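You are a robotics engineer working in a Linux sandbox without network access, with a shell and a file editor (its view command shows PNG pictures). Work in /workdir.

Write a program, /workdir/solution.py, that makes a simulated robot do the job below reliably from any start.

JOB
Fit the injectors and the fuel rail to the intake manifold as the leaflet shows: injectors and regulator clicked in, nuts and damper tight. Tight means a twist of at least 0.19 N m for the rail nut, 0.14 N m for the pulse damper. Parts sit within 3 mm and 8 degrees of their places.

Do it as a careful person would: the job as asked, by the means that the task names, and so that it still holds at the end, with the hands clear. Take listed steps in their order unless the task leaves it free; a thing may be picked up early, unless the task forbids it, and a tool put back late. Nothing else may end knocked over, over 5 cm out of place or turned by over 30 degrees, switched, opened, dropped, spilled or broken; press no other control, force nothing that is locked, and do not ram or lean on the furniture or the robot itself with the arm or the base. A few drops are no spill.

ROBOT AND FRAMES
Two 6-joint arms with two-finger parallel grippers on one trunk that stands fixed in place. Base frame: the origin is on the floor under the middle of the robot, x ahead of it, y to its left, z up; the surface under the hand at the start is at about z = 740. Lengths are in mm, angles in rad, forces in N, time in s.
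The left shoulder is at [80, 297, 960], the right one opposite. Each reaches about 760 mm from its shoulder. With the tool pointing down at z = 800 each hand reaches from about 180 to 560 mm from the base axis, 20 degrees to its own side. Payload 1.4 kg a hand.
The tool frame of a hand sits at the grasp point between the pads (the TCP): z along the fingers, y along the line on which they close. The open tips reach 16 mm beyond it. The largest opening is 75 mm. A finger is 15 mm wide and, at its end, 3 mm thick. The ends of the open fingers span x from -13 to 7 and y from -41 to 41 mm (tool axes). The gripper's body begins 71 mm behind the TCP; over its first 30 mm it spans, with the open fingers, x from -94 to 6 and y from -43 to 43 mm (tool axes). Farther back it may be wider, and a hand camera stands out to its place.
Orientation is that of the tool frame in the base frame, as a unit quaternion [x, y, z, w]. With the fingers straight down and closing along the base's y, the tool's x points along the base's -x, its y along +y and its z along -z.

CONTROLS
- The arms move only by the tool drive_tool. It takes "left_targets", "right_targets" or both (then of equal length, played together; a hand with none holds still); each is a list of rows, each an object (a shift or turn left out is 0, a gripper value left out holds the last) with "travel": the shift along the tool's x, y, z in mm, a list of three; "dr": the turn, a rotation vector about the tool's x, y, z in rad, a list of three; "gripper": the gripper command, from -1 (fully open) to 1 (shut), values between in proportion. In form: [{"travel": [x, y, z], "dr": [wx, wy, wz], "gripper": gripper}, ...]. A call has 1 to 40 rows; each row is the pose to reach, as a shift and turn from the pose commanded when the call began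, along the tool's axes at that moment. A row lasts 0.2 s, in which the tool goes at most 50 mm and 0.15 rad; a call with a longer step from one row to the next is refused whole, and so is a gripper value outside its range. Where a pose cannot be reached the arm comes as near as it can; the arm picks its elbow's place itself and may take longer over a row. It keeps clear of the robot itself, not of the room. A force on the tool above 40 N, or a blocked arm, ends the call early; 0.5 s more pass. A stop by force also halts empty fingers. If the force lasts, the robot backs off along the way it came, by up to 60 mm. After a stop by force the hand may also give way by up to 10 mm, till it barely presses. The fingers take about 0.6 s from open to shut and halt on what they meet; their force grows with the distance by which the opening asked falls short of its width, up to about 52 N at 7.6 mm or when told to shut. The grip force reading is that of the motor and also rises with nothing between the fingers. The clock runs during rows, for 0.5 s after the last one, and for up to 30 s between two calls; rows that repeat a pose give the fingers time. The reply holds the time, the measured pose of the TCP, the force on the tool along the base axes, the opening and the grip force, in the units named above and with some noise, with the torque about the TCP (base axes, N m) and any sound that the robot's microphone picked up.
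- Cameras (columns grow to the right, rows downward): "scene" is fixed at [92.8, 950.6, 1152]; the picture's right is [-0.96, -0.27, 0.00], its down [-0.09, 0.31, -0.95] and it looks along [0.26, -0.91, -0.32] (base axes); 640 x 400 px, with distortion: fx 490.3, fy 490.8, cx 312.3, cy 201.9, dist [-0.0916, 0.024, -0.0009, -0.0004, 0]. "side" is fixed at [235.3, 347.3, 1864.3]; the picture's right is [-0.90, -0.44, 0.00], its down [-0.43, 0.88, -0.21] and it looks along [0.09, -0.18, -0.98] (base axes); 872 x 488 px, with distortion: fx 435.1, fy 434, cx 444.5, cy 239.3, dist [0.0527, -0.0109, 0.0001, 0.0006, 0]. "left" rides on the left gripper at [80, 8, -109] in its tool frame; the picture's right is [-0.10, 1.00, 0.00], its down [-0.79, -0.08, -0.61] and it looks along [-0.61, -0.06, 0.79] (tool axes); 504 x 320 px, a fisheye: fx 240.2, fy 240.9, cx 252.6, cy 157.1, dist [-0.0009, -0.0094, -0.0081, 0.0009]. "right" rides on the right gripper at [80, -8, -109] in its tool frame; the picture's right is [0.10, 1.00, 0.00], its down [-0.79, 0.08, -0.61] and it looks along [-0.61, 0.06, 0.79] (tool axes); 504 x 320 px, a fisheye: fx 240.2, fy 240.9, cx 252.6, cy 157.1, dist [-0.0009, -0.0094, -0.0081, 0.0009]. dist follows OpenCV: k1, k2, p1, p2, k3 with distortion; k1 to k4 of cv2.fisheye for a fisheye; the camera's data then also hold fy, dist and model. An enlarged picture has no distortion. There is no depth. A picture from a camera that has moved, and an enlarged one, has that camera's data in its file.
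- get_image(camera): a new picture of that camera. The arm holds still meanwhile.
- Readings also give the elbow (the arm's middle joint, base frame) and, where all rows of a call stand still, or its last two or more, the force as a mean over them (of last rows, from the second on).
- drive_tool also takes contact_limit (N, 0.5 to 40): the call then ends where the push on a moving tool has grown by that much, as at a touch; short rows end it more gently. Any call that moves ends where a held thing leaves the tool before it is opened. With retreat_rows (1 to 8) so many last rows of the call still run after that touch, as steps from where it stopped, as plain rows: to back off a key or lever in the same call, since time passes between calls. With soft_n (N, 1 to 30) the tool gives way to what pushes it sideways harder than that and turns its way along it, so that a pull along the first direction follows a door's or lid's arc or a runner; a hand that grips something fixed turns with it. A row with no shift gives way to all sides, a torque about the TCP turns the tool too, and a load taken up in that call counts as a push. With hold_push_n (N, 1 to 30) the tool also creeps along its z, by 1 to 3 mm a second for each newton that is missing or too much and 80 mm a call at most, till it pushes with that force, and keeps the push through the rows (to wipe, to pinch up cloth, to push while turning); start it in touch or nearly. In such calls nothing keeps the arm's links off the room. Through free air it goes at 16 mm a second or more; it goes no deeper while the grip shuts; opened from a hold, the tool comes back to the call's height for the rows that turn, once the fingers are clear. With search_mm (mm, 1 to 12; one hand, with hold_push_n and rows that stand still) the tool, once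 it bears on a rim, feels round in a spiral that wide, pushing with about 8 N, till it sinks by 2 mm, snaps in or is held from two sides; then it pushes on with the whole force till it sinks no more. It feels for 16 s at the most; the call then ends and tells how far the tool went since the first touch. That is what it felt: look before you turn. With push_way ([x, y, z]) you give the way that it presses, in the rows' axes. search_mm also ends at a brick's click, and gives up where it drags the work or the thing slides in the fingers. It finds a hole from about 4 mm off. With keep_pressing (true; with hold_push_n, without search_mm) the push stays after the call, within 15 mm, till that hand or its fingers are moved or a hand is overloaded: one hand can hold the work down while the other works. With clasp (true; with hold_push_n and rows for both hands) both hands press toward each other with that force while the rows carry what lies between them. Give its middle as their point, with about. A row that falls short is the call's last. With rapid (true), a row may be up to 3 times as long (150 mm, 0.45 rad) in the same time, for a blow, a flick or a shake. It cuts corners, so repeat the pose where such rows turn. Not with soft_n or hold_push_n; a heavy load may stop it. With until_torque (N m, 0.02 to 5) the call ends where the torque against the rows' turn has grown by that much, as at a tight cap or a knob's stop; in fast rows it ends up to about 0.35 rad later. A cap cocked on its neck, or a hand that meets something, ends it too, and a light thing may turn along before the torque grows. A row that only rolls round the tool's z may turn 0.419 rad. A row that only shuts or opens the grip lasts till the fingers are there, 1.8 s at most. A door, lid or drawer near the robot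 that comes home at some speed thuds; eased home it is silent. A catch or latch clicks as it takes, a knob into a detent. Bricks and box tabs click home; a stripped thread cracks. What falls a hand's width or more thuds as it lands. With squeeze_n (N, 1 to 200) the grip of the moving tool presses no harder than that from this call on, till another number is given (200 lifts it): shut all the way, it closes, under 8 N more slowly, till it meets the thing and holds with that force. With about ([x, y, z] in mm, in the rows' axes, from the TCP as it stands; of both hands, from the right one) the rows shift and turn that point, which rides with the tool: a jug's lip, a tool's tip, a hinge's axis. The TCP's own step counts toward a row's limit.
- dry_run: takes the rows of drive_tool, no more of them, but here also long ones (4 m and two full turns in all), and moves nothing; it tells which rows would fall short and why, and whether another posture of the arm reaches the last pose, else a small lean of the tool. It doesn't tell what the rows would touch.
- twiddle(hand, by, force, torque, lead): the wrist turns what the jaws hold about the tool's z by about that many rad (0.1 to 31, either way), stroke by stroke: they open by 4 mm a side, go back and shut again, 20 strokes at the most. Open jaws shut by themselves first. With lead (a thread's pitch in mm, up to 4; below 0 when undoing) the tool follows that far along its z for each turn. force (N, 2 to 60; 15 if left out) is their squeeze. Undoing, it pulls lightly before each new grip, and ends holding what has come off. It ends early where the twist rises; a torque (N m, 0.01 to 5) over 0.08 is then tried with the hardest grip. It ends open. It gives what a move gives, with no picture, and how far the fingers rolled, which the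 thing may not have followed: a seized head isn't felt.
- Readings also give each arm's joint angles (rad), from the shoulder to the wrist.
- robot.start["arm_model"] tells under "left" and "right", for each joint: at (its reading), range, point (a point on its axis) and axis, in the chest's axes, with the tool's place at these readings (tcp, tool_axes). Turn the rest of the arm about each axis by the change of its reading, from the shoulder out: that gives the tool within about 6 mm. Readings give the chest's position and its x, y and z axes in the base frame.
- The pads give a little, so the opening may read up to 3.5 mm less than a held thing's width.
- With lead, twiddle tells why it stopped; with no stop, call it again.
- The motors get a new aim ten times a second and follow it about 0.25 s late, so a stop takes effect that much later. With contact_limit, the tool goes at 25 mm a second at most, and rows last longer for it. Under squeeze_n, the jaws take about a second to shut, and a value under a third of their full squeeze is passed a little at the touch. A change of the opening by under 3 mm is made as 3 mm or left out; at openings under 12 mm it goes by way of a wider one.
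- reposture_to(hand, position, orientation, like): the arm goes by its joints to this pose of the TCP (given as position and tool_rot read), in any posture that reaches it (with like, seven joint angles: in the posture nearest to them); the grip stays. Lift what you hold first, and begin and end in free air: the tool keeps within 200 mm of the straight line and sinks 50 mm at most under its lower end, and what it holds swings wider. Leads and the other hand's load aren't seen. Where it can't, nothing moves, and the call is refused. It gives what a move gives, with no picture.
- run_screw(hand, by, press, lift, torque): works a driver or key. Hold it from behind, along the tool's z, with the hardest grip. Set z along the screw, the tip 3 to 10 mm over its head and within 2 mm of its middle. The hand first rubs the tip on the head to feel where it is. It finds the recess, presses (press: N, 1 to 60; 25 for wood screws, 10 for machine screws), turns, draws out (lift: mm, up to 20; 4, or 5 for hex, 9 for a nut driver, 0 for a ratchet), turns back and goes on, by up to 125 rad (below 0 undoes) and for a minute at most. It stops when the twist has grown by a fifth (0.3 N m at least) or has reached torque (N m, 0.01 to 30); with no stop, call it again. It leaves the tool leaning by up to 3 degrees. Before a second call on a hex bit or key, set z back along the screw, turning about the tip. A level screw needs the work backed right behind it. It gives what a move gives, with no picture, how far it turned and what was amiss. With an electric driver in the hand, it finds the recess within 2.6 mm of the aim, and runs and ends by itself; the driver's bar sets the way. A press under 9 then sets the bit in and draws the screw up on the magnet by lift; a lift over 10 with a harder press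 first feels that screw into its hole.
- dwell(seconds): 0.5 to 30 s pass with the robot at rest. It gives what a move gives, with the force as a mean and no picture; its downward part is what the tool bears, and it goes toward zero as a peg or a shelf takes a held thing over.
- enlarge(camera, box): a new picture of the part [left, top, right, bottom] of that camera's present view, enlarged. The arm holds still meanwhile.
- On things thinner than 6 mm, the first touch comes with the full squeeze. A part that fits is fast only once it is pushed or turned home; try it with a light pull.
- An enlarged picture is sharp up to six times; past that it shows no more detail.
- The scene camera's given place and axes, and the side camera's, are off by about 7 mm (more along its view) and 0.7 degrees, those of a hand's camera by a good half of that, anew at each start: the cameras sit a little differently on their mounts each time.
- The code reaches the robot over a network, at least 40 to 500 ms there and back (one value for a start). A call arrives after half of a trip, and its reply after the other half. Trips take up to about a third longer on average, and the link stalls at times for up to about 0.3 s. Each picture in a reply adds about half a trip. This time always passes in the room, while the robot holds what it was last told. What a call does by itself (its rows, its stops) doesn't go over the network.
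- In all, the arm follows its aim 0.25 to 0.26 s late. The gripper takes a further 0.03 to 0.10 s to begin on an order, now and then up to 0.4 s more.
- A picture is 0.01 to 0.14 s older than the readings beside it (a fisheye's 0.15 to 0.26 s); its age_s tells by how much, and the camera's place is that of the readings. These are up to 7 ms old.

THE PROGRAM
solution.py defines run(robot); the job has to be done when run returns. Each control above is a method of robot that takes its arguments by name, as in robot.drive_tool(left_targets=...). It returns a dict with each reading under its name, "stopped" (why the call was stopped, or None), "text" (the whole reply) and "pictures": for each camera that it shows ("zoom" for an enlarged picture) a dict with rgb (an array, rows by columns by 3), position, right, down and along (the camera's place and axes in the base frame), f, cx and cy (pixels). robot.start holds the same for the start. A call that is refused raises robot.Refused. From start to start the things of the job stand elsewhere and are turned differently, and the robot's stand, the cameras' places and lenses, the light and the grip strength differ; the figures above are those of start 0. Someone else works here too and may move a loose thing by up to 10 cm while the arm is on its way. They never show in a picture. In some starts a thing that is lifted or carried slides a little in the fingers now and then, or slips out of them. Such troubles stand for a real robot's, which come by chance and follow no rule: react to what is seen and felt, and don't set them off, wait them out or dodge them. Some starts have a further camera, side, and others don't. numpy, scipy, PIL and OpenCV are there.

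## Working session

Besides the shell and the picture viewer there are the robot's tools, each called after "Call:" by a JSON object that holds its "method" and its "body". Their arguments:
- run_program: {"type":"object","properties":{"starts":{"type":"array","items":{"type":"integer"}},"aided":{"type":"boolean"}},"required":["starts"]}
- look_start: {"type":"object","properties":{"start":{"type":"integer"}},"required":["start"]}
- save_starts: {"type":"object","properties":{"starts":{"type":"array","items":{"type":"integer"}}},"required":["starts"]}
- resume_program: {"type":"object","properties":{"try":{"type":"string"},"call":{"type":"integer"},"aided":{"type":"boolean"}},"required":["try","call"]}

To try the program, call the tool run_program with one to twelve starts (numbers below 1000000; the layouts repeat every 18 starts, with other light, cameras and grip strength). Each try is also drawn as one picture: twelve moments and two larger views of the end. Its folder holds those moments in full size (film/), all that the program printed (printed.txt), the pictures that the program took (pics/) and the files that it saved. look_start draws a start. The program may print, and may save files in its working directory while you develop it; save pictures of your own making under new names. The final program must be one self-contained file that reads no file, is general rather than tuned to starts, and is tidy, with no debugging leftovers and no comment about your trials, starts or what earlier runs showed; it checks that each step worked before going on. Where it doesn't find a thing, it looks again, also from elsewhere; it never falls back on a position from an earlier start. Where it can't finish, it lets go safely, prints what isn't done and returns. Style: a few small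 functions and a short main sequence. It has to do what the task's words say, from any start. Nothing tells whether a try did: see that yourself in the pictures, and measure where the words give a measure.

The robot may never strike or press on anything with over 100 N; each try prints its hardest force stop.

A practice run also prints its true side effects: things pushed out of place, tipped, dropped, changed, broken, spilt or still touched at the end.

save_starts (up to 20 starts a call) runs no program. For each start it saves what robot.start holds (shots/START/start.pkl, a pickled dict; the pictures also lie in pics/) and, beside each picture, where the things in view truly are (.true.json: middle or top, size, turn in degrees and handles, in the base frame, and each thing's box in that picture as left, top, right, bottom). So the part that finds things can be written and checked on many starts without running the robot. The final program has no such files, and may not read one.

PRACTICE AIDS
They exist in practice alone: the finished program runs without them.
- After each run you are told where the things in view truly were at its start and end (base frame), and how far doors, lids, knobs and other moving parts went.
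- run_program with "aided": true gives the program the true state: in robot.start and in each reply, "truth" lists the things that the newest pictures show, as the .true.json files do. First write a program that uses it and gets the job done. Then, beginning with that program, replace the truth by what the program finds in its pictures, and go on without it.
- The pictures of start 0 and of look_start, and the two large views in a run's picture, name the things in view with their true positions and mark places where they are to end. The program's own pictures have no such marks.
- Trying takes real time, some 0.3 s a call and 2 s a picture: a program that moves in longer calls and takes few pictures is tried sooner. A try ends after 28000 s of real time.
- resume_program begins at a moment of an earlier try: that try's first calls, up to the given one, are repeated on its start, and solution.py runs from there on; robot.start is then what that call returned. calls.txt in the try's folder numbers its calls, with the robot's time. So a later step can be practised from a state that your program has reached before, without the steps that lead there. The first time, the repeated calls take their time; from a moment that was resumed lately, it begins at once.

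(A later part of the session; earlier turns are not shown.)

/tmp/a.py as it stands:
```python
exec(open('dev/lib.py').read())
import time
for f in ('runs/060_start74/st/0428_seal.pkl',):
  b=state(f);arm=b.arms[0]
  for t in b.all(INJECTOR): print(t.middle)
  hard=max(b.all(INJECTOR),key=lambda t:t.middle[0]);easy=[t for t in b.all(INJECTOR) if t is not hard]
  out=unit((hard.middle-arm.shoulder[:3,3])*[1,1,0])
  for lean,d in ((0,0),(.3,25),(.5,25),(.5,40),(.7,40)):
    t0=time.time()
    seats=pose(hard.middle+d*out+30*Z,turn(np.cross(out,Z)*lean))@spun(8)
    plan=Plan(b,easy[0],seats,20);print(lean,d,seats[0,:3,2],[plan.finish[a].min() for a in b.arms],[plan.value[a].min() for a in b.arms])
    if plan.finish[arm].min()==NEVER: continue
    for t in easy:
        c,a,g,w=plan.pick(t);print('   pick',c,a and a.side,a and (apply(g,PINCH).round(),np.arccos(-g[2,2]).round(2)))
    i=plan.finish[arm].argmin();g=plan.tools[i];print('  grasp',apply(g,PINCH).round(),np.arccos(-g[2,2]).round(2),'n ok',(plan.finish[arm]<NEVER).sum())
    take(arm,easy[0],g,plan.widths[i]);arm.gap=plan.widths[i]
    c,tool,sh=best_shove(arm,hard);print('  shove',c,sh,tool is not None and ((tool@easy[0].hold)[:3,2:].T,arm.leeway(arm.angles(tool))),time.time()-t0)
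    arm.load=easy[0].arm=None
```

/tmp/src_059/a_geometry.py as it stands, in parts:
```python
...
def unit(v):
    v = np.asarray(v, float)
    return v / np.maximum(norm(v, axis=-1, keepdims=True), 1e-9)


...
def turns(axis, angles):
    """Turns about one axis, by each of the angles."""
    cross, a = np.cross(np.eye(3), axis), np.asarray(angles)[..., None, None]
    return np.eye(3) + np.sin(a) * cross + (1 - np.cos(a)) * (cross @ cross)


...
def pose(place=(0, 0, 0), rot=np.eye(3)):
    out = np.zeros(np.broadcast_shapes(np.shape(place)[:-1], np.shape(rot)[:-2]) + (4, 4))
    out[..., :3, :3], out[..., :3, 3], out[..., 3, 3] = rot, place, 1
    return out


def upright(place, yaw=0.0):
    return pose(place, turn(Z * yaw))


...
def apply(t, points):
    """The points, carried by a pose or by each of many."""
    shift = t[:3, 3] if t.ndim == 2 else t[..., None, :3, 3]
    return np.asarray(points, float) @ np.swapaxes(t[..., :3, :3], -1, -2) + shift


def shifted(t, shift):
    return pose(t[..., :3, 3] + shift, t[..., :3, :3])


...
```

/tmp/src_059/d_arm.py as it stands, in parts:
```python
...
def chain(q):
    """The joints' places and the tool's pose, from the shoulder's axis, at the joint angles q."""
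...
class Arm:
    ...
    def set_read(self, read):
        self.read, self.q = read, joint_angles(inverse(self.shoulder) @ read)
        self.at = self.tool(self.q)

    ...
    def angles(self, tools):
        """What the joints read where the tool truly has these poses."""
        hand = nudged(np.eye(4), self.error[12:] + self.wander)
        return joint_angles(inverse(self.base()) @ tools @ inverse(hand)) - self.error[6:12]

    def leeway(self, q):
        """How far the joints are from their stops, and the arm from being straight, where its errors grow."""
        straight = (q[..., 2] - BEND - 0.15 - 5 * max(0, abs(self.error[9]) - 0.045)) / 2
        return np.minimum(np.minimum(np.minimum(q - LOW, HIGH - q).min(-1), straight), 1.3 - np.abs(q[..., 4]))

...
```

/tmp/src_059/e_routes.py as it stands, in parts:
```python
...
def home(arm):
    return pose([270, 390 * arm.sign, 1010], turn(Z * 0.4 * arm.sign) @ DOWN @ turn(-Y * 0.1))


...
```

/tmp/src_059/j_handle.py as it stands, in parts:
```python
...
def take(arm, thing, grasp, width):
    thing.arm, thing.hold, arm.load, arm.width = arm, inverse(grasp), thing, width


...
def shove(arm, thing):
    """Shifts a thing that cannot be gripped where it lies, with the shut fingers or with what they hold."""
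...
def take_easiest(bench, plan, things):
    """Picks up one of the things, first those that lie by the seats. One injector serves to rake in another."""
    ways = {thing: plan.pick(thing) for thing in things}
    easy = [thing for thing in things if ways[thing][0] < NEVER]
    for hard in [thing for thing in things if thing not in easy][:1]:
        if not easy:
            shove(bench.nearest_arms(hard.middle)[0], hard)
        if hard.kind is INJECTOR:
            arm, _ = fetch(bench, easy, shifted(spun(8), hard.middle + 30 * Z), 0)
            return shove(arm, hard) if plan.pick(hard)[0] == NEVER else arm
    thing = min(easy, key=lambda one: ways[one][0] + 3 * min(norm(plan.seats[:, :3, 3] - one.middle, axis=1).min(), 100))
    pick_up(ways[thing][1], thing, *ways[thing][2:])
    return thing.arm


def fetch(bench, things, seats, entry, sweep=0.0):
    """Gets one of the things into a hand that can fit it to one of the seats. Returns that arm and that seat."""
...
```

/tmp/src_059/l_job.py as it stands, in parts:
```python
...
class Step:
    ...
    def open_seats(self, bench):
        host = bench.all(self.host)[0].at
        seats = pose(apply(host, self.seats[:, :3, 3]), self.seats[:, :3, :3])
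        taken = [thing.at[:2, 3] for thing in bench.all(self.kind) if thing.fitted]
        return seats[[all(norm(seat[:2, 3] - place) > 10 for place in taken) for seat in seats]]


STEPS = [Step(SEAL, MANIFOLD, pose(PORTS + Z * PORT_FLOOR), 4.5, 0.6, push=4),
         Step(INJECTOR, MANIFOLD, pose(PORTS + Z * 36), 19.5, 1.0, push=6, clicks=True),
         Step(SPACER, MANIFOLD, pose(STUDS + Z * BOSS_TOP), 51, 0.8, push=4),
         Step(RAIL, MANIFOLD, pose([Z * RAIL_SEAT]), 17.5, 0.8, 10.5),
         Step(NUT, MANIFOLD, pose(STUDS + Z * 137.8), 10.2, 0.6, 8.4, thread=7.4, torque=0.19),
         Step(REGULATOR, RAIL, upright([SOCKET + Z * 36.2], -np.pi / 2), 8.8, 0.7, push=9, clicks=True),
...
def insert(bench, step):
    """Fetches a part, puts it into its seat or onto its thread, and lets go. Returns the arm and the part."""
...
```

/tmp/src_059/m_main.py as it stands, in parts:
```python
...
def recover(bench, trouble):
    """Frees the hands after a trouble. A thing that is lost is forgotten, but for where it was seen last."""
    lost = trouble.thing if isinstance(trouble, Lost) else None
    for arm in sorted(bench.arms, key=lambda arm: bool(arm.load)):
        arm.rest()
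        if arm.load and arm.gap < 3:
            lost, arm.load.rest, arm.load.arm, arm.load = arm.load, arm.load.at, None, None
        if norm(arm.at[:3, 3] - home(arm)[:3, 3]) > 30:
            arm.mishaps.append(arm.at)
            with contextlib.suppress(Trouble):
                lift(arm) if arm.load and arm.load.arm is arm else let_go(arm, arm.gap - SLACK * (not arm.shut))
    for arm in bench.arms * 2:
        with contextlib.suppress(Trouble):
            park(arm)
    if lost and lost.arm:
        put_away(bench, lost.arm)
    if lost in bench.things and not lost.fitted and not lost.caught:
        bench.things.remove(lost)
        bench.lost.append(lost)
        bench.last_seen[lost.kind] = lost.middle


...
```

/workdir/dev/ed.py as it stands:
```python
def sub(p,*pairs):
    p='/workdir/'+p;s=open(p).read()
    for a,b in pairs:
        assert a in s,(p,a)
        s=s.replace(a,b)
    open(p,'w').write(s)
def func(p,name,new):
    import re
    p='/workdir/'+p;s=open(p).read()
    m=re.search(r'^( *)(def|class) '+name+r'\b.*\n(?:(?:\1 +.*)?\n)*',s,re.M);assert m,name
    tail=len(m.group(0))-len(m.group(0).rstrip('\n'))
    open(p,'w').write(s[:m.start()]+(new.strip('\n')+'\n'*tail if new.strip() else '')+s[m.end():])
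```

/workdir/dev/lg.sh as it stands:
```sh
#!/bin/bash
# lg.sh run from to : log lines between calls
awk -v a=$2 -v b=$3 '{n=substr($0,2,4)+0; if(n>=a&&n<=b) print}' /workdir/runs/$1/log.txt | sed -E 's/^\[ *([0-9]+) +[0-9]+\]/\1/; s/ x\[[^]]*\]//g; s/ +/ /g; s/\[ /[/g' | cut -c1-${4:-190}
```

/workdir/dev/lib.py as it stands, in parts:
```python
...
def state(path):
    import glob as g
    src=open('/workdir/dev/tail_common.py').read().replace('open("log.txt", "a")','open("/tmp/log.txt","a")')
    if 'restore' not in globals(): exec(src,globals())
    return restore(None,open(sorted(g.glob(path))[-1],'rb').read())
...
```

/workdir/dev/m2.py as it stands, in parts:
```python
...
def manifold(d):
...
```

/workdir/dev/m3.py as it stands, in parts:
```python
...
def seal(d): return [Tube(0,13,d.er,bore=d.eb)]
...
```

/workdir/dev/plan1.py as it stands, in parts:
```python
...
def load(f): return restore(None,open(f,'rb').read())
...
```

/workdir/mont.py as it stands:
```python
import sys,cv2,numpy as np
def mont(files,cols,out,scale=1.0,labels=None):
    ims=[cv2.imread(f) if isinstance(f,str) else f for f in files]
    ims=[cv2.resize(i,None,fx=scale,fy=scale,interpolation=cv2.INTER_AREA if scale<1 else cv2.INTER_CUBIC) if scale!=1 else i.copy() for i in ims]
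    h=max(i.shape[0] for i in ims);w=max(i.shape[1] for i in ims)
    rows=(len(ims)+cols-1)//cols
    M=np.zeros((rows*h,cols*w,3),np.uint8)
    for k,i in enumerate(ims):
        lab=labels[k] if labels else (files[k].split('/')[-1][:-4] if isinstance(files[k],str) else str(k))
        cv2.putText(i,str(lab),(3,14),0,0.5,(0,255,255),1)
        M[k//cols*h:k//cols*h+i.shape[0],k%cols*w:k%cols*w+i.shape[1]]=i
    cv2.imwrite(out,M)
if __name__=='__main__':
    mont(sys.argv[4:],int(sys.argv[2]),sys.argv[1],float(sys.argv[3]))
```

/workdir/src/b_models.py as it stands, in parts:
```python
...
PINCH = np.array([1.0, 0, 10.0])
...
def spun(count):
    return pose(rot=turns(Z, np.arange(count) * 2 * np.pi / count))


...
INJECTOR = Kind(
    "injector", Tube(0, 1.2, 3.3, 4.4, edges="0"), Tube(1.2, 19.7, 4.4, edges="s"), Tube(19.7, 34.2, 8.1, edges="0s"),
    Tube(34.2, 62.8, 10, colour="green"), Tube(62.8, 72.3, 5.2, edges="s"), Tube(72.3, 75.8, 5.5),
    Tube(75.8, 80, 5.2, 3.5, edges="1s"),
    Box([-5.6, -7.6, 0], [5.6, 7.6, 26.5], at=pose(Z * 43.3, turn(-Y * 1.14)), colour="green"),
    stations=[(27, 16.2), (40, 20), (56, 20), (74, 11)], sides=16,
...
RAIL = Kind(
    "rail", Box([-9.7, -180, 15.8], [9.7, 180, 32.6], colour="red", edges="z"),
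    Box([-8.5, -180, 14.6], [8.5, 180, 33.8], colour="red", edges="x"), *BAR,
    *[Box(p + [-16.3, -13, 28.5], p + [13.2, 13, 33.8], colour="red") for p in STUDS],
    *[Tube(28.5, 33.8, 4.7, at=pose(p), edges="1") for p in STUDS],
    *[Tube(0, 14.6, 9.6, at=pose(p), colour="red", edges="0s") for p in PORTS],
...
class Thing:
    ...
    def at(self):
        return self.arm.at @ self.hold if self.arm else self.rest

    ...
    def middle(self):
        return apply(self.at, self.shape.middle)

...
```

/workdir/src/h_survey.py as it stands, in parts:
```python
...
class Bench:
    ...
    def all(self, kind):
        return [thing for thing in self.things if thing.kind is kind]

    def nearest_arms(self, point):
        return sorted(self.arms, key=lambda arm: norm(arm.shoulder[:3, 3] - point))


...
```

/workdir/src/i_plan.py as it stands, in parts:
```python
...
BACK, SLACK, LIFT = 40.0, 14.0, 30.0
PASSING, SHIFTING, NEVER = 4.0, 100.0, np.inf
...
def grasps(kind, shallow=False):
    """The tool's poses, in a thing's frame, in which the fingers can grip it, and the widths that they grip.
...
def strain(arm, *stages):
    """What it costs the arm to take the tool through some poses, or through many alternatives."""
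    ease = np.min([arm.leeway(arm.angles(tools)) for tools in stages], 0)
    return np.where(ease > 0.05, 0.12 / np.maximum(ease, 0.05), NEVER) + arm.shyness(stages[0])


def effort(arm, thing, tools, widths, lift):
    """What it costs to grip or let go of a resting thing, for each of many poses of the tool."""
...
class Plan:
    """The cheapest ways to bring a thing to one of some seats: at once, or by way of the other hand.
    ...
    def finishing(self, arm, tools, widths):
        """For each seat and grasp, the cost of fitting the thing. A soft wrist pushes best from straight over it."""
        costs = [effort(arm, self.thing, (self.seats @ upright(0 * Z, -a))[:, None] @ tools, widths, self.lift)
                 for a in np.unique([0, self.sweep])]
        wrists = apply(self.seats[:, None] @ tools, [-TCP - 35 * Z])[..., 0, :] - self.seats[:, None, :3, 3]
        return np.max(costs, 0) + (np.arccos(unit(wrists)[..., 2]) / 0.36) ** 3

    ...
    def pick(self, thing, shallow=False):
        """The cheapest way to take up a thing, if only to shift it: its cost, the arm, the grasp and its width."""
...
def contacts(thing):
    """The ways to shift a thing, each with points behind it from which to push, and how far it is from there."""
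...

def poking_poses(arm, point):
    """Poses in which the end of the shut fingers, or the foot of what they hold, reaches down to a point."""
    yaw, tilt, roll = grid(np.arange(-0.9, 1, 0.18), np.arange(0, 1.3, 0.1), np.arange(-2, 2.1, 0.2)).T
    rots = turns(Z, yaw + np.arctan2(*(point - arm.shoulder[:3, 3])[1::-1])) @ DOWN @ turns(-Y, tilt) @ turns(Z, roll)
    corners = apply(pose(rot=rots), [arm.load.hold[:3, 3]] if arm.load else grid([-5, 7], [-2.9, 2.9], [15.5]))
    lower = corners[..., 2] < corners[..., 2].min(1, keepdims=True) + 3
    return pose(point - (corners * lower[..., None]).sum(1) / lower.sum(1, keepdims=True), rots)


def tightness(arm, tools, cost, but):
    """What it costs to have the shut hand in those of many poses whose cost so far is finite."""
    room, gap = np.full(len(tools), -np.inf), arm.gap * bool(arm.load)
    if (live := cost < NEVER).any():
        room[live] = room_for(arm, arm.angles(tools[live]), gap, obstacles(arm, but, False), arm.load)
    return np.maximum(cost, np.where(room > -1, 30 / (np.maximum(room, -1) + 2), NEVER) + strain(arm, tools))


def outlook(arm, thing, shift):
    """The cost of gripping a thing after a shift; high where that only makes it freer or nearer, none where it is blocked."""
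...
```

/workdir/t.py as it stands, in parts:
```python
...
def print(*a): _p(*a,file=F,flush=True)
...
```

```bash
cd /workdir && python3 - <<'E'
import sys;sys.path.insert(0,'dev')
from ed import *
func('src/i_plan.py','best_shove','''
def best_shove(arm, thing):
    """The cheapest shove to where a thing can be gripped: its cost, the tool's pose at the start, and its shift.

    What pushes must not lean forward over the thing, or it rides up on it.
    """
    best, stick = (NEVER, None, None), arm.load.hold[:3, 2] if arm.load else -Z
    for way, start, gap in contacts(thing):
        hands, outlooks = poking_poses(arm, start), [NEVER] * 2
        cost = tightness(arm, shifted(hands, Z * LIFT), tightness(arm, hands, strain(arm, hands), None), None)
        lean = np.abs(hands[:, :3, 0] @ way) + 30 * np.maximum(hands[:, :3, :3] @ stick @ way, 0) ** 3
        order = np.argsort(cost + lean)[:100]
        hands, cost, lean = hands[order], cost[order], lean[order]
        for length in range(12, 170, 12):
            cost = tightness(arm, shifted(hands, way * length), cost, thing)
            if cost.min() >= best[0] or (after := outlook(arm, thing, way * max(length - gap, 0))) is None:
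                break
            outlooks.append(after)
            total = cost + lean + length / 100 + np.minimum(outlooks[-3:], after + 20).mean()
            if length > gap + 10 and total.min() < best[0]:
                best = total.min(), hands[total.argmin()], way * length
    return best
''')
E
sed -i 's/for lean,d in .*/for lean,d in ((.4,25),(.45,25),(.7,40)):/' /tmp/a.py; OMP_NUM_THREADS=1 python3 /tmp/a.py; grep -l SHOVE runs/05*/log.txt runs/060*/log.txt | while read f; do echo $f; grep -A3 SHOVE $f | grep -E "SHOVE|shoved" | cut -c1-160; done
```

```text
[532.13 233.75 760.01]
[802.57 449.41 752.28]
[669.46 484.46 750.35]
[428.67 426.9  749.33]
0.4 25 [-0.38 -0.08  0.92] [np.float64(19.85699321698284), np.float64(inf)] [np.float64(19.85699321698284), np.float64(24.510022765544935)]
   pick 34.02662402216997 left (array([ 0.,  0., 74.]), np.float64(1.2))
   pick 33.493275151514666 left (array([ 0.,  0., 27.]), np.float64(2.4))
   pick 30.579903580629953 left (array([ 0.,  0., 74.]), np.float64(1.5))
  grasp [ 0.  0. 74.] 0.9 n ok 16
  shove 20.788535644416406 [-120.    0.    0.] (array([[ -0.53,  -0.58,   0.62],
       [848.16, 449.41, 754.84]]), np.float64(0.06670603637371263)) 18.507038831710815
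0.45 25 [-0.43 -0.09  0.9 ] [np.float64(22.415793257510078), np.float64(inf)] [np.float64(22.415793257510078), np.float64(27.068822806072173)]
   pick 36.66365612339705 left (array([ 0.,  0., 74.]), np.float64(1.2))
   pick 36.34628994004667 left (array([ 0.,  0., 27.]), np.float64(2.4))
   pick 33.158143175929645 left (array([ 0.,  0., 74.]), np.float64(1.5))
  grasp [ 0.  0. 74.] 0.9 n ok 16
  shove 20.772640806721398 [-120.    0.    0.] (array([[ -0.53,  -0.58,   0.62],
       [848.16, 449.41, 754.84]]), np.float64(0.06670603637371263)) 18.365007162094116
0.7 40 [-0.63 -0.13  0.76] [np.float64(24.021331313950313), np.float64(inf)] [np.float64(24.021331313950313), np.float64(28.702349820187813)]
   pick 38.25483054227671 left (array([ 0.,  0., 74.]), np.float64(1.2))
   pick 37.59176881698702 left (array([ 0.,  0., 27.]), np.float64(2.4))
   pick 34.75908166443246 left (array([ 0.,  0., 74.]), np.float64(1.5))
  grasp [ 0.  0. 74.] 0.6 n ok 8
  shove 22.513454834036885 [ -55.11 -133.04    0.  ] (array([[ -0.8 ,   0.21,   0.56],
       [820.68, 493.12, 754.84]]), np.float64(0.2112318600252045)) 20.5938880443573
runs/051_start70/log.txt
[ 894   457] SHOVE [710.09 211.02 750.35] inf None None
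[ 911   480] SHOVE [705.48 221.45 751.83] 16.5546905730308 [  0. 108.   0.] True
[ 923   488]     shoved l F [-4.4  0.4 -0.4] gap 0.0 [159.4 214.2  62. ]
[ 940   509] SHOVE [710.18 215.85 750.2 ] 22.168516470505914 [ 0. 84.  0.] True
[ 952   517]     shoved l F [ 0.3  0.5 -1.7] gap 0.0 [157.5 200.5  63.2]
[ 969   540] SHOVE [709.4  217.34 750.17] 24.110851701104053 [ 0. 84.  0.] True
[ 981   548]     shoved l F [ 0.8 -0.3 -1.2] gap 0.0 [155.5 197.4  63.2]
[1024   605] SHOVE [708.72 215.27 749.72] inf None None
[1038   625] SHOVE [708.43 215.24 749.72] 91.5994992835822 [  0. 108.   0.] True
[1050   632]     shoved l F [ 8.9  1.6 -0.4] gap 0.0 [155.9 224.8  61. ]
[1067   654] SHOVE [708.56 213.77 749.88] 95.80284900037532 [  0. 108.   0.] True
[1079   664]     shoved l F [ 4.4  0.2 -0.4] gap 0.0 [155.4 228.5  60.3]
[1096   682] SHOVE [709.81 213.16 749.84] inf None None
[1110   700] SHOVE [709.41 214.77 749.59] 99.09906144068535 [ 0. 60.  0.] True
[1122   708]     shoved l F [10.1  0.4 -1.6] gap 0.0 [158.5 174.9  60.2]
[1155   749] SHOVE [709.06 214.79 750.65] 103.10265486567144 [ 0. 60.  0.] True
[1167   761]     shoved l F [ 4.1 -1.  -2. ] gap 0.0 [152.6 171.7  56.5]
runs/052_start70/log.txt
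[ 894     6] SHOVE [709.59 215.52 750.35] 19.16754784137657 [ 0. 72.  0.] True
runs/055_start70/log.txt
[ 894    20] SHOVE [710.09 211.02 750.35] 112.00241936254722 [ 0. 96.  0.] True
[ 899    27]     shoved l F [1.7 0.  0.2] gap 0.0 [181.5 108.4  60.8]
[ 913    54] SHOVE [708.45 217.27 750.16] 25.455917273218557 [-36.74  88.69   0.  ] True
[ 925    63]     shoved l F [ 8.   1.7 -2.8] gap 0.0 [134.6 197.8  45.8]
[ 951    98] SHOVE [709.51 215.48 749.69] 93.59613158390175 [-41.33  99.78   0.  ] True
[ 955   104]     shoved l F [-3.4  0.1 -0.5] gap 0.0 [185.2 120.6  58.6]
[ 969   132] SHOVE [708.29 216.72 751.61] 25.384192549153184 [-36.74  88.69   0.  ] True
[1003   179] SHOVE [709.44 215.89 750.03] 30.571239449416552 [ 0. 84.  0.] True
[1007   185]     shoved l F [ 1.7  0.1 -1.1] gap 0.0 [177.9 115.3  60.2]
[1021   216] SHOVE [707.94 217.33 751.79] 23.05646434972083 [-36.74  88.69   0.  ] True
[1034   229]     shoved l F [ 0.7  0.2 -1.3] gap 0.0 [133.2 190.4  61.6]
[1057   269] SHOVE [709.67 217.08 751.38] 28.50890755919733 [-36.74  88.69   0.  ] True
[1061   276]     shoved l F [-1.8  0.6  0.5] gap 0.0 [184.2 122.5  58.5]
[1075   306] SHOVE [709.56 215.81 750.53] 36.71917869225537 [-36.74  88.69   0.  ] True
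[1087   315]     shoved l F [ 0.5 -0.4 -1.3] gap 0.0 [130.7 195.2  41.7]
[1110   356] SHOVE [708.61 213.87 750.42] 40.73058204053212 [-36.74  88.69   0.  ] True
[1122   366]     shoved l F [ 1.3 -0.3 -1.9] gap 0.0 [132.6 199.3  39. ]
[1138   397] SHOVE [710.11 213.58 750.14] 53.95632340762842 [-36.74  88.69   0.  ] True
[1142   404]     shoved l F [-1.  -0.2  0.6] gap 0.0 [185.6 118.7  55.6]
runs/056_start70/log.txt
[ 894    25] SHOVE [710.09 211.02 750.35] 102.20506245786972 [  0. 108.   0.] True
[ 905    37]     shoved l F [ 5.7  0.5 -1.1] gap 0.0 [180.4 218.6  45.5]
[ 922    70] SHOVE [718.12 213.14 749.8 ] inf None None
[ 936   105] SHOVE [718.3  211.93 749.37] inf None None
[ 950   139] SHOVE [717.84 211.22 749.92] inf None None
[ 964   174] SHOVE [717.07 215.41 750.25] 45.193666324078634 [ 0. 60.  0.] True
[1038   274] SHOVE [716.95 212.69 749.65] inf None None
[1052   306] SHOVE [718.46 211.94 749.44] inf None None
[1066   337] SHOVE [718.77 208.94 749.48] inf None None
[1080   369] SHOVE [717.87 211.44 749.42] inf None None
[1094   404] SHOVE [718.91 210.55 749.54] inf None None
runs/057_start70/log.txt
[ 665   375] SHOVE [710.09 211.02 750.35] 10.594150336711822 [  0. 120.   0.] with load
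[ 670   388]     shoved l F [-3.5  0.6  0. ] gap 10.0 load [172.8  63.5  39.7] z[-0.21 -0.23  0.95] x[-0.81  0.58 -0.04]
runs/058_start70/log.txt
[ 670    69] SHOVE [710.09 211.02 750.35] 9.905475542274282 [22.96 55.43  0.  ] with load
[ 680    82]     shoved l F [ 5.3 -0.9 -2.4] gap 9.6 load [170.9 127.4  52. ] z[0.13 0.12 0.98] x[-0.99  0.07  0.12]
[ 880   236] SHOVE [724.57 239.62 750.24] 10.464415321659867 [22.96 55.43  0.  ] with load
[ 889   249]     shoved l F [-7.7  1.1  0. ] gap 9.6 load [198.  160.7  60.2] z[-0.27  0.36  0.89] x[-0.09  0.91 -0.4 ]
runs/059_start70/log.txt
[ 666    67] SHOVE [710.09 211.02 750.35] 15.960873495725963 [  0. 156.   0.] with load
[ 676    84]     shoved l F [ 0.6  0.7 -1. ] gap 9.6 load [171.3 223.5  57.3] z[0.04 0.16 0.99] x[-1.    0.08  0.03]
[ 843   229] SHOVE [708.41 255.6  750.61] 8.44620640867192 [  0. 120.   0.] with load
[ 856   248]     shoved l F [-7.  -2.   0.3] gap 10.0 load [168.2 227.6  60.8] z[-0.24  0.03  0.97] x[-0.53 -0.84 -0.11]
runs/060_start82/log.txt
[1853  1882] SHOVE [ 695.26 -217.23  757.41] 24.120775428311582 [  -0. -156.    0.] None
[1864  1892]     shoved r F [-4.2  0.6 -0.6] gap 0.0 [ 172.  -241.    75.3]
runs/060_start83/log.txt
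[1585  1762] SHOVE [ 634.9  -205.77  757.48] 8.162528126795022 [  0. 120.   0.] None
[1595  1772]     shoved r F [-0.5 -0.7 -0.8] gap 0.0 [ 214.5 -210.8   69. ]
[1610  1841] SHOVE [ 619.36 -163.96  756.54] 7.533843673280231 [ 22.96 -55.43   0.  ] None
[1618  1849]     shoved r F [-3.4 -1.7  1. ] gap 0.0 [ 218.4 -280.    76.3]
runs/060_start85/log.txt
[2342  2317] SHOVE [ 570.9  -274.04  757.67] 7.286399422526366 [-156.    0.    0.] None
[2354  2331]     shoved r F [ 0.2 -0.1 -1.6] gap 0.0 [ -66.9 -227.1   77.5]
```

```bash
cd /workdir && python3 - <<'E'
import sys;sys.path.insert(0,'dev')
from ed import *
sub('src/i_plan.py',('''def poking_poses(''','''def raking_poses(arm, thing):
    """Poses over a thing, or leaning out beyond it, in which the arm can hold another one of its kind."""
    (tools, widths), leans = grasps(thing.kind), np.array([[0], [0.25], [0.45], [0.7]])
    out = unit((thing.middle - arm.shoulder[:3, 3]) * [1, 1, 0])
    poses = pose(thing.middle + 30 * Z + 60 * leans[..., None] * out, turns(np.cross(out, Z), leans)) @ spun(8)
    return poses[effort(arm, thing, poses[:, :, None] @ tools, widths, 20).min(-1) < NEVER]


def poking_poses('''))
sub('src/j_handle.py',('''        if not easy:
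            shove(bench.nearest_arms(hard.middle)[0], hard)
        if hard.kind is INJECTOR:
            arm, _ = fetch(bench, easy, shifted(spun(8), hard.middle + 30 * Z), 0)
''','''        arm = bench.nearest_arms(hard.middle)[0]
        if not easy:
            shove(arm, hard)
        if hard.kind is INJECTOR and len(rakes := raking_poses(arm, hard)):
            arm, _ = fetch(bench, easy, rakes, 0)
'''))
sub('src/m_main.py',('''        bench.lost.append(lost)
''','''        bench.lost += [lost] if lost.hold is None else []
'''))
E
cat > /tmp/a.py <<'E'
exec(open('dev/lib.py').read())
import time
for f in ('runs/060_start74/st/0428_seal.pkl',sorted(glob.glob('runs/057_start70/st/*seal.pkl'))[-1]):
    b=state(f);arm=b.arms[0]
    hard=max(b.all(INJECTOR),key=lambda t:t.middle[0]);easy=[t for t in b.all(INJECTOR) if t is not hard]
    t0=time.time();seats=raking_poses(arm,hard);print(len(seats),time.time()-t0)
    plan=Plan(b,easy[0],seats,20);c=plan.finishing(arm,plan.tools,plan.widths);k,i=np.unravel_index(c.argmin(),c.shape);print(c.min(),plan.seats[k][:3,2])
    g=plan.tools[i];print('  grasp',apply(g,PINCH).round(),np.arccos(-g[2,2]).round(2),'n ok',(plan.finish[arm]<NEVER).sum())
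    take(arm,easy[0],g,plan.widths[i]);arm.gap=plan.widths[i]
    c,tool,sh=best_shove(arm,hard);print('  shove',c,sh,tool is not None and ((tool@easy[0].hold)[:3,2:].T,arm.leeway(arm.angles(tool))),time.time()-t0)
# upside-down rail
b=state('runs/060_start76/st/1023_trouble.pkl')
for a in b.arms: a.load=None;a.gap=75;a.set_read(a.shoulder@chain(a.angles(home(a)))[1])
t=b.all(RAIL)[0];t.arm=None
plan=Plan(b,t,STEPS[3].open_seats(b),37)
for rest in RAIL.rests:
  for yaw in (0,np.pi,.8,1.5):
    t.rest=b.manifold.at@upright([-70 if yaw in(0,np.pi) else -120,10 if yaw in(0,np.pi) else 250,0],yaw)@rest
    c,a,g,w=plan.pick(t);print(rest[2,2].round(1),round(yaw,1),round(c,1),a and a.side,end=' | ')
  print()
E
OMP_NUM_THREADS=1 python3 /tmp/a.py
```

```text
Traceback (most recent call last):
  File "/tmp/a.py", line 3, in <module>
    for f in ('runs/060_start74/st/0428_seal.pkl',sorted(glob.glob('runs/057_start70/st/*seal.pkl'))[-1]):
                                                  ~~~~~~~~~~~~~~~~~~~~~~~~~~~~~~~~~~~~~~~~~~~~~~~~~~^^^^
IndexError: list index out of range
```

```bash
cd /workdir && ls runs/057_start70/st runs/051_start70/st | tr '\n' ' ' | cut -c1-900; sed -i "s#runs/057_start70/st/\*seal.pkl#runs/05[01]_start70/st/*seal.pkl#" /tmp/a.py; OMP_NUM_THREADS=1 python3 /tmp/a.py
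```

```text
runs/051_start70/st: 0894_trouble.pkl 0923_trouble.pkl 0952_trouble.pkl 0981_trouble.pkl 1024_trouble.pkl 1050_trouble.pkl 1079_trouble.pkl 1096_trouble.pkl 1122_trouble.pkl 1167_end.pkl  runs/057_start70/st: 0670_trouble.pkl 0885_trouble.pkl 0893_trouble.pkl 0899_trouble.pkl 0904_trouble.pkl 0909_trouble.pkl 0914_trouble.pkl 0919_end.pkl Traceback (most recent call last):
  File "/tmp/a.py", line 3, in <module>
    for f in ('runs/060_start74/st/0428_seal.pkl',sorted(glob.glob('runs/05[01]_start70/st/*seal.pkl'))[-1]):
                                                  ~~~~~~~~~~~~~~~~~~~~~~~~~~~~~~~~~~~~~~~~~~~~~~~~~~~~~^^^^
IndexError: list index out of range
```

```bash
cd /workdir && ls runs/*_start70/st/*seal.pkl runs/*_start{16,34,52}/st/*seal.pkl 2>/dev/null | tail -3; sed -i "s#runs/05\[01\]_start70/st/\*seal.pkl#runs/*_start70/st/*seal.pkl#" /tmp/a.py; OMP_NUM_THREADS=1 python3 /tmp/a.py
```

```text
runs/049_start70/st/0466_seal.pkl
runs/049_start70/st/0550_seal.pkl
runs/049_start70/st/0604_seal.pkl
24 0.5337190628051758
22.466669668096152 [-0.43 -0.09  0.9 ]
  grasp [ 0.  0. 74.] 0.9 n ok 32
  shove 22.270697050182743 [-120.    0.    0.] (array([[ -0.53,  -0.58,   0.62],
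       [848.16, 449.41, 754.84]]), np.float64(0.06670603637371263)) 13.5095853805542
32 0.9298639297485352
4.537897730527515 [0. 0. 1.]
  grasp [ 0.  0. 74.] 0.9 n ok 162
  shove 9.468746979940668 [  0. 168.   0.] (array([[ -0.01,   0.19,   0.98],
       [710.09, 159.66, 752.75]]), np.float64(0.31604775517769435)) 27.216318368911743
1.0 0 3.4 left | 1.0 3.1 14.2 left | 1.0 0.8 3.2 left | 1.0 1.5 3.3 left | 
1.0 0 5.6 right | 1.0 3.1 14.4 left | 1.0 0.8 3.5 left | 1.0 1.5 3.8 left | 
0.0 0 inf None | 0.0 3.1 inf None | 0.0 0.8 10.1 left | 0.0 1.5 15.5 left | 
0.7 0 10.5 right | 0.7 3.1 28.5 left | 0.7 0.8 16.3 left | 0.7 1.5 6.5 left | 
-0.9 0 8.7 right | -0.9 3.1 inf None | -0.9 0.8 11.6 right | -0.9 1.5 8.8 right | 
```

```bash
cd /workdir && dev/lg.sh 060_start81 585 700 175 | grep -v "look \|FORCE"; echo; dev/lg.sh 060_start81 870 905 175
```

```text
595 gripped l F [2. 0.2 0.6] gap 9.8 [-118.3 137.7 347.2]
601 hold left 0.47 [1.1 0.8 -0.9 0.9 -1.7 -6.1] gap 9.8
610 measure 0.48 2.4s l[-0.6 -0.9 0.6] r[-1.8 -0.7 0.4] hold[-0. -0.4 1.2 -0.5 -1.1 -1.2] [-0.8 132.3 67.3] z[-0.01 0.01 1. ]
621 measure 0.47 2.3s l[0.4 0.4 -0.2] r[-0.6 -0.3 0.1] hold[0. -0.1 0.2 -0.1 -0.2 0.1] [-0.2 133. 58.6] z[0. -0. 1.]
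623 push4 l F [-2.9 0.5 3.3] gap 9.8 load [0.1 133. 37. ] z[-0. 0.01 1. ]
624 press6 l F [2.4 -1.7 6.4] gap 9.8 load [0.4 133.2 36.9] z[0. 0. 1.]
625 push3 l F [0.3 -0.3 6.5] gap 9.8 load [0.5 133.3 36.9] z[0. 0. 1.]
626 press23 l F [5.4 -2.2 3.4] gap 9.8 load [-0.1 132.1 36.3] z[0. 0. 1.]
627 press30 l F [2.4 -1.8 3.6] gap 9.8 load [0.8 133.1 36. ] z[0. 0. 1.]
628 press33 l F [-4.1 1.1 1.1] gap 9.8 load [0.8 133.1 35.9] z[0. 0.01 1. ]
628 TROUBLE the injector does not click in <click_in <insert <fit_part <fit_next <persist
632 recovered None
641 measure 0.47 2.5s l[-0.5 -0.8 0. ] r[-0.9 0.3 0.2] hold[-0.1 0.1 -0.2 0.1 0.3 -0. ] [-2.5 131.4 62.5] z[0.01 -0. 1. ]
649 measure 0.48 2.7s l[0.5 0.7 -0.1] r[-0.1 -0.2 0. ] hold[-0.2 -0. 0.1 -0.1 0.1 0.3] [0.6 132.8 58.2] z[0. -0. 1.]
651 push4 l F [2.1 -1.2 5. ] gap 9.8 load [0. 133.3 36.8] z[-0. 0. 1.]
652 press6 l F [-0.1 -0.6 4.9] gap 9.8 load [0.3 133.5 36.6] z[-0. 0. 1.]
653 push3 l F [-2.1 0. 4.7] gap 9.8 load [0.2 133. 36.8] z[-0. 0. 1.]
654 press23 l F [-2.2 1.5 2.9] gap 9.8 load [-0.1 133. 35.5] z[-0. 0. 1.]
655 press30 l F [-2.3 0.7 4.3] gap 9.8 load [0.3 133.3 35.4] z[0. 0. 1.]
656 press33 l F [-3.6 1.5 2.8] gap 9.8 load [0.2 132.7 35.5] z[0. 0. 1.]
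656 TROUBLE the injector does not click in <click_in <insert <fit_part <fit_next <persist
660 recovered None
663 hold left 0.48 [-0.4 -0.1 -0.1 0.1 0.5 -1. ] gap 9.8
663 grip right injector h27 t2.10 [-4.3 80.4 243. ] z[-0.13 0.8 0.58]
679 gripped r F [-2.4 -1.2 0. ] gap 15.8 [-8.3 99. 256.9]
684 hold right 0.50 [0.4 0.3 0.3 0.5 -2.3 2.3] gap 15.8
687 hold right 0.37 [0.1 -0. 0.1 -0. -0.2 0. ] gap 15.8
687 grip left injector h74 t0.30 [-4.3 79.7 243.2] z[-0.14 0.81 0.57]
699 gripped l F [-2.1 0.6 -0.2] gap 9.8 [-18.4 138.1 289.5]

873 look right injector 0.66 moved [-1.3 1.8 1.3] [-21.3 106.7 242.9] z[-0.8 -0.54 0.25]
877 look right injector 0.70 moved [1.5 1. -0.1] [-19.9 107.9 242.8] z[-0.8 -0.55 0.25]
883 gripped r F [0.2 0.3 -0.2] gap 9.8 [-79.3 66.9 261.3]
888 hold right 0.62 [-1.1 1.8 1. 0.8 0.1 0.9] gap 9.8
898 measure 0.56 1.6s r[-0.3 1.9 -1.1] l[-1.2 -0.3 -0.2] hold[0.6 -1. -0.7 -1.1 -0.8 -1.4] [0.8 -43.2 62.8] z[-0. 0.02 1. ]
898 TROUBLE the seal has left its port <check_seal <sight_load <line_up <enter <insert <fit_part <fit_next <persist
```

```bash
cd /workdir && dev/lg.sh 060_start85 385 560 175 | head -40; grep -n "TROUBLE" runs/060_start85/log.txt runs/060_start79/log.txt | cut -c1-200
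```

```text
389 measure 0.60 0.5s l[0.7 0.4 1.6] r[-1.3 -2.9 3.1] hold[-0.4 -1.4 -3.3 -0.7 0.4 -0.3] [-1.6 43.1 48.6] z[0.01 0. 1. ]
400 measure 0.60 0.8s l[-0.3 -0.7 1.4] r[-0.2 -0.1 0.3] hold[0.1 0.5 1.3 -0.1 -0.2 0.2] [-3.4 44.3 52.5] z[0.02 -0.01 1. ]
411 measure 0.60 0.7s l[-0.9 -1.2 1.1] r[-0.4 -0. 0.1] hold[0.1 0.3 0.7 0.3 0.1 -0. ] [-2.5 43.9 52.2] z[-0. -0. 1.]
412 FORCE l F [-8.1 5.4 11.2] gap 19.8 load [-1.2 43.5 51.1] z[0. -0.01 1. ]
419 measure 0.60 0.5s l[-0.1 0. -0.9] r[-0.1 0.2 0. ] hold[0.2 0.3 0.8 0.3 -0.4 0.1] [-1.9 43.7 52. ] z[-0.01 0.01 1. ]
420 FORCE l F [-9.3 2.7 10.8] gap 19.8 load [-0.6 43.3 50.9] z[-0.01 -0. 1. ]
427 measure 0.60 1.0s l[-0.3 -0.2 0.2] r[-0. 0.1 -0. ] hold[0.1 0.1 0.2 -0. -0.3 0.1] [-1.5 43.5 52. ] z[-0.01 0.01 1. ]
429 push4 l F [-4.1 2.7 4. ] gap 19.9 load [0.7 41.6 53.3] z[-0.01 0.02 1. ]
441 measure 0.62 0.7s l[0.5 1.9 -3. ] r[4.6 0.5 -1.9] hold[-0.3 -0.2 -0.1 -1.2 1.1 -0.2] [-1.5 46.7 53.7] z[0.04 -0. 1. ]
452 measure 0.65 0.6s l[1. 0.3 0.7] r[1.2 1.2 2.7] hold[0.3 0.3 0.2 1.4 -0.5 -0.1] [0.3 42.8 52. ] z[-0.03 0. 1. ]
454 push4 l F [-1.8 0.1 6.6] gap 19.9 load [2. 44.6 51. ] z[-0.04 -0.02 1. ]
455 press4 l F [-5. 4.5 4.4] gap 19.9 load [1.9 44.5 51. ] z[-0.04 -0.02 1. ]
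456 push3 l F [-1.3 -0.2 6.6] gap 19.9 load [2.1 44.7 51. ] z[-0.04 -0.02 1. ]
468 measure 0.65 0.9s l[-1.6 -1.7 -0.2] r[0.7 -0.3 -2. ] hold[-0.2 -0.3 -0.2 -1.3 -0.3 0.5] [-1.9 41.7 57. ] z[0.02 0.03 1. ]
479 measure 0.64 0.7s l[0.9 1.1 -0. ] r[0.4 0.3 -1.1] hold[-0.3 0.3 0.3 1.3 1.3 -0.6] [-0.1 46. 51.6] z[-0.01 -0.03 1. ]
490 measure 0.64 0.7s l[1.1 1.7 0.9] r[-0.6 -0.3 0.2] hold[-0.1 0.1 0. 0.3 0.5 -0.2] [0.1 45.7 51.6] z[0.01 -0.01 1. ]
501 measure 0.62 1.4s l[1. 0.8 0.6] r[0. 0.1 -0.1] hold[-0.1 0. 0.1 -0.2 0.4 -0.1] [0.1 45.7 51.7] z[0. -0. 1.]
512 measure 0.62 0.7s l[0.5 0.6 0.8] r[0.1 0.1 -0.1] hold[0. -0.1 -0.1 -0.2 0.4 -0.1] [0.1 45.7 51.8] z[0. -0. 1.]
514 FORCE l F [3.9 0.7 13.6] gap 20.1 load [0.5 45. 51.2] z[-0.01 -0. 1. ]
521 measure 0.61 1.2s l[0.2 0. 0.2] r[0.5 0.1 -0.4] hold[-0. 0.1 0.1 0.3 0.1 -0. ] [-0. 45.8 52.1] z[-0.02 -0. 1. ]
522 FORCE l F [-0.2 5.4 12.7] gap 20.1 load [0.3 44.7 51. ] z[-0. -0.01 1. ]
529 measure 0.63 1.2s l[0.4 0.4 0.2] r[-0.2 -0.7 0.7] hold[-0.1 -0. -0.1 0. 0.3 -0.2] [-0. 45.7 51.7] z[-0. -0.02 1. ]
537 measure 0.63 0.7s l[-0.6 -0.2 -0.4] r[-0. -0.4 0.5] hold[-0. -0. 0. -0.1 0.1 0. ] [-0.1 45.7 51.7] z[0. -0.01 1. ]
545 measure 0.62 0.7s l[0.3 0.2 0.3] r[0.2 0.5 -0.5] hold[-0. 0.1 0.1 0.3 0.2 -0. ] [0. 45.8 52. ] z[-0. -0.01 1. ]
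546 FORCE l F [-0.3 4.4 12.4] gap 20.1 load [0.5 45.2 51.3] z[-0. -0.01 1. ]
553 measure 0.63 1.1s l[0.2 0.1 0.3] r[-0.4 0.4 -0.1] hold[0. 0. 0.1 -0.1 -0. 0. ] [0. 45.8 52.1] z[-0. -0. 1.]
554 FORCE l F [3.1 0.9 14.9] gap 20.1 load [0.7 45.3 51.5] z[-0.01 -0. 1. ]
runs/060_start85/log.txt:125:[ 675   820] TROUBLE the seal does not come to rest over its place  <line_up <enter <insert <fit_part <fit_next <persist
runs/060_start85/log.txt:127:[ 683   833] TROUBLE the seal cannot be brought to its place as it lies  <fetch <insert <fit_part <fit_next <persist
runs/060_start85/log.txt:186:[ 919  1062] TROUBLE the left arm was stopped on its way  <follow <follow_ <slide <lift <pick_up <take_easiest <fetch <insert <fit_part <fit_next <persist
runs/060_start85/log.txt:237:[1089  1189] TROUBLE the injector cannot be brought to its place as it lies  <fetch <insert <fit_part <fit_next <persist
runs/060_start85/log.txt:533:[2354  2331] TROUBLE the regulator has been shifted  <shove <shove <take_easiest <fetch <insert <fit_part <fit_next <persist
runs/060_start79/log.txt:63:[ 354   428] TROUBLE the seal does not come to rest over its place  <line_up <enter <insert <fit_part <fit_next <persist
runs/060_start79/log.txt:357:[1713  1684] TROUBLE there is no room to grip the regulator so  <grip <hand_over <fetch <insert <fit_part <fit_next <persist
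runs/060_start79/log.txt:373:[1785  1754] TROUBLE the regulator is not where it was  <sight_load <line_up <enter <insert <fit_part <fit_next <persist
```

```bash
cd /workdir && dev/lg.sh 060_start85 330 389 175 | head -14; ls runs/060_start85/ov | awk -F_ '$1>=370 && $1<=530' | tr '\n' ' '; echo; dev/lg.sh 060_start79 215 400 175 | head -50
```

```text
340 measure 0.69 0.6s l[-0.2 -2. -0.8] r[0.8 0.3 0.3] hold[0.1 0.1 0.1 0.5 0.4 -0.1] [-2.6 42.7 48.2] z[0.01 -0. 1. ]
351 measure 0.67 0.5s l[0.4 0.6 -0.8] r[0.4 -0.2 -0.2] hold[-0. 0.3 0.8 -0. 0.3 -0.1] [-0.5 44.7 50.1] z[0.01 0. 1. ]
353 push4 l F [1.2 -2.5 6.2] gap 19.9 load [1.3 44.2 47. ] z[-0. -0.01 1. ]
354 press4 l F [0.9 -3.5 7. ] gap 19.9 load [1.3 44.3 46.9] z[-0.01 -0.01 1. ]
355 push3 l F [-2.1 -0.3 5.6] gap 19.9 load [1.2 44.4 46.9] z[-0.01 -0.01 1. ]
367 measure 0.60 0.5s l[0.3 0.1 0.7] r[-2.7 -4.7 3. ] hold[0.4 1.1 2.8 0.2 -0.5 -0.1] [-0. 44.7 61.6] z[0. 0.01 1. ]
378 measure 0.62 0.7s l[0.5 0.9 -0.4] r[0.5 1.3 -1.4] hold[0.2 0.2 0.2 0.7 -0.5 0. ] [-0.6 46.2 51.8] z[-0.02 0. 1. ]
389 measure 0.60 0.5s l[0.7 0.4 1.6] r[-1.3 -2.9 3.1] hold[-0.4 -1.4 -3.3 -0.7 0.4 -0.3] [-1.6 43.1 48.6] z[0.01 0. 1. ]
0378_m1.jpg 0378_m3.jpg 0389_m1.jpg 0389_m3.jpg 0400_m1.jpg 0400_m3.jpg 0411_m1.jpg 0411_m3.jpg 0419_m1.jpg 0419_m3.jpg 0427_m1.jpg 0427_m3.jpg 0441_m1.jpg 0441_m3.jpg 0452_m1.jpg 0452_m3.jpg 0468_m1.jpg 0468_m3.jpg 0479_m1.jpg 0479_m3.jpg 0490_m1.jpg 0490_m3.jpg 0501_m1.jpg 0501_m3.jpg 0512_m1.jpg 0512_m3.jpg 0521_m1.jpg 0521_m3.jpg 0529_m1.jpg 0529_m3.jpg 
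215 look left seal 0.73 moved [-0.3 -1.3 0.5] [-86.6 285.4 26.5] z[0. -0.01 1. ]
219 gripped l F [1. -0.1 -0.6] gap 20.9 [-86.5 285.3 39.1]
222 hold left 0.73 [-0.1 0.2 -0.5 0.1 0.2 0. ] gap 20.9
231 measure 0.62 0.9s l[0.3 -0.3 0. ] r[1.8 1. -0.1] hold[0.6 -0.5 0.9 0.3 0.2 0. ] [-2.8 45.3 57.6] z[0.02 0.01 1. ]
242 measure 0.56 1.5s l[0.7 1.1 -0.4] r[-0. 0. 0.5] hold[0.2 0.2 -0.1 0.4 -0.5 -0.2] [-2.6 45.7 48.3] z[0.01 -0. 1. ]
253 measure 0.61 0.7s l[-0.4 -0.4 0.3] r[1. 0. 1.2] hold[0. 0. 0.1 0.3 -0.5 -0. ] [-2.6 44.2 51.7] z[0.01 -0.01 1. ]
264 measure 0.60 1.5s l[-0.3 -0.7 0.2] r[0.6 -0.1 0.7] hold[0.1 0.1 -0.2 -0.1 -0.5 0. ] [-1.7 42.9 50.8] z[0.01 -0.01 1. ]
275 measure 0.60 1.4s l[-0. 0.1 0.3] r[0.6 0.1 0.5] hold[-0.2 0.1 0. 0.3 0.4 0. ] [-1.5 43.6 51.1] z[0. 0.01 1. ]
286 measure 0.58 0.6s l[0.5 0.5 0.1] r[0.6 -0. 0.2] hold[0.1 -0.1 -0.1 0. 0.1 0. ] [-1.2 45.2 50. ] z[0. -0. 1.]
297 measure 0.59 0.6s l[-0.5 -0.6 -0.7] r[-0.5 0.1 0.2] hold[0. -0. 0.2 0.1 -0.1 -0.1] [-2.7 43.9 49.9] z[0.01 -0. 1. ]
308 measure 0.59 0.7s l[0.2 0.6 -0.1] r[-0.2 0.1 -0.1] hold[0.1 -0. 0.1 -0. -0.2 -0. ] [-2.5 45. 49.8] z[0.01 -0.01 1. ]
319 measure 0.59 0.6s l[0. 0.2 0.6] r[0.3 -0. -0. ] hold[-0.2 0.2 -0.3 0.3 0.3 0.1] [-1.7 43.8 49.8] z[0. 0. 1.]
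327 measure 0.59 0.6s l[0.2 0.3 -0.1] r[-0.2 0. -0.1] hold[0.1 -0.1 0.1 -0.1 -0.2 -0.3] [-1.9 44.2 50. ] z[0.01 -0.01 1. ]
338 measure 0.61 0.8s l[-0.6 -1. -0.1] r[0. -0.1 0.1] hold[-0. 0. -0. 0. -0.2 -0.2] [-3.1 43.4 50.8] z[0.01 -0. 1. ]
349 measure 0.59 0.7s l[0.3 0.2 0.4] r[-0.1 0. -0.1] hold[0. 0.1 -0.2 -0.2 -0. 0. ] [-2.3 44.9 49.6] z[-0. -0.01 1. ]
354 TROUBLE the seal does not come to rest over its place <line_up <enter <insert <fit_part <fit_next <persist
362 recovered None
371 measure 0.61 0.7s l[0.8 0.3 0.5] r[-2.4 -2.9 0.3] hold[-0.2 -0.3 0. -1.1 0.2 0.7] [0.1 44.3 57.3] z[-0.01 -0.03 1. ]
382 measure 0.57 0.6s l[-0.5 -1.2 0.1] r[-1.5 -2.8 2.6] hold[-0.1 -0.1 0.2 -0.1 0.3 0.3] [-1.7 42.2 49.7] z[-0. -0. 1.]
393 measure 0.56 0.6s l[0.1 1. -0.1] r[-1. -0.5 0.7] hold[-0.5 0.1 -0.4 0. 1.6 0.1] [-1.6 45. 49.4] z[-0. -0.01 1. ]
```

```bash
cd /workdir && dev/lg.sh 060_start85 300 340 175 | head; A=runs/060_start85/ov; B=runs/060_start79/ov; ls $B | awk -F_ '$1>=230 && $1<=350' | tr '\n' ' ';  python3 mont.py /tmp/m.png 4 1 $A/0378_m1.jpg $A/0378_m3.jpg $A/0521_m1.jpg $A/0521_m3.jpg $B/0286_m1.jpg $B/0286_m3.jpg $B/0338_m1.jpg $B/0338_m3.jpg && echo ok
```

```text
307 measure 0.63 0.7s l[-2.5 3.7 0.7] r[-0.7 0. 0.2] hold[0.1 -0.8 2.9 -2.8 0.1 -0. ] [-7.2 48.5 61. ] z[0.06 0.02 1. ]
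318 measure 0.67 0.6s l[-1.1 -0.1 0.1] r[1. 0.2 -0.1] hold[-0. -0.7 6. -2.2 -0.1 -0.1] [-2.2 43. 57.8] z[0.03 0.03 1. ]
329 measure 0.65 0.9s l[3.8 -2.6 1.3] r[-0. -0.1 1.3] hold[-0.6 -1.5 -4.4 0. 0.9 0.7] [2.9 41.3 48.1] z[-0.01 -0.01 1. ]
340 measure 0.69 0.6s l[-0.2 -2. -0.8] r[0.8 0.3 0.3] hold[0.1 0.1 0.1 0.5 0.4 -0.1] [-2.6 42.7 48.2] z[0.01 -0. 1. ]
0231_m1.jpg 0231_m3.jpg 0242_m1.jpg 0242_m3.jpg 0253_m1.jpg 0253_m3.jpg 0264_m1.jpg 0264_m3.jpg 0275_m1.jpg 0275_m3.jpg 0286_m1.jpg 0286_m3.jpg 0297_m1.jpg 0297_m3.jpg 0308_m1.jpg 0308_m3.jpg 0319_m1.jpg 0319_m3.jpg 0327_m1.jpg 0327_m3.jpg 0338_m1.jpg 0338_m3.jpg 0349_m1.jpg 0349_m3.jpg ok
```

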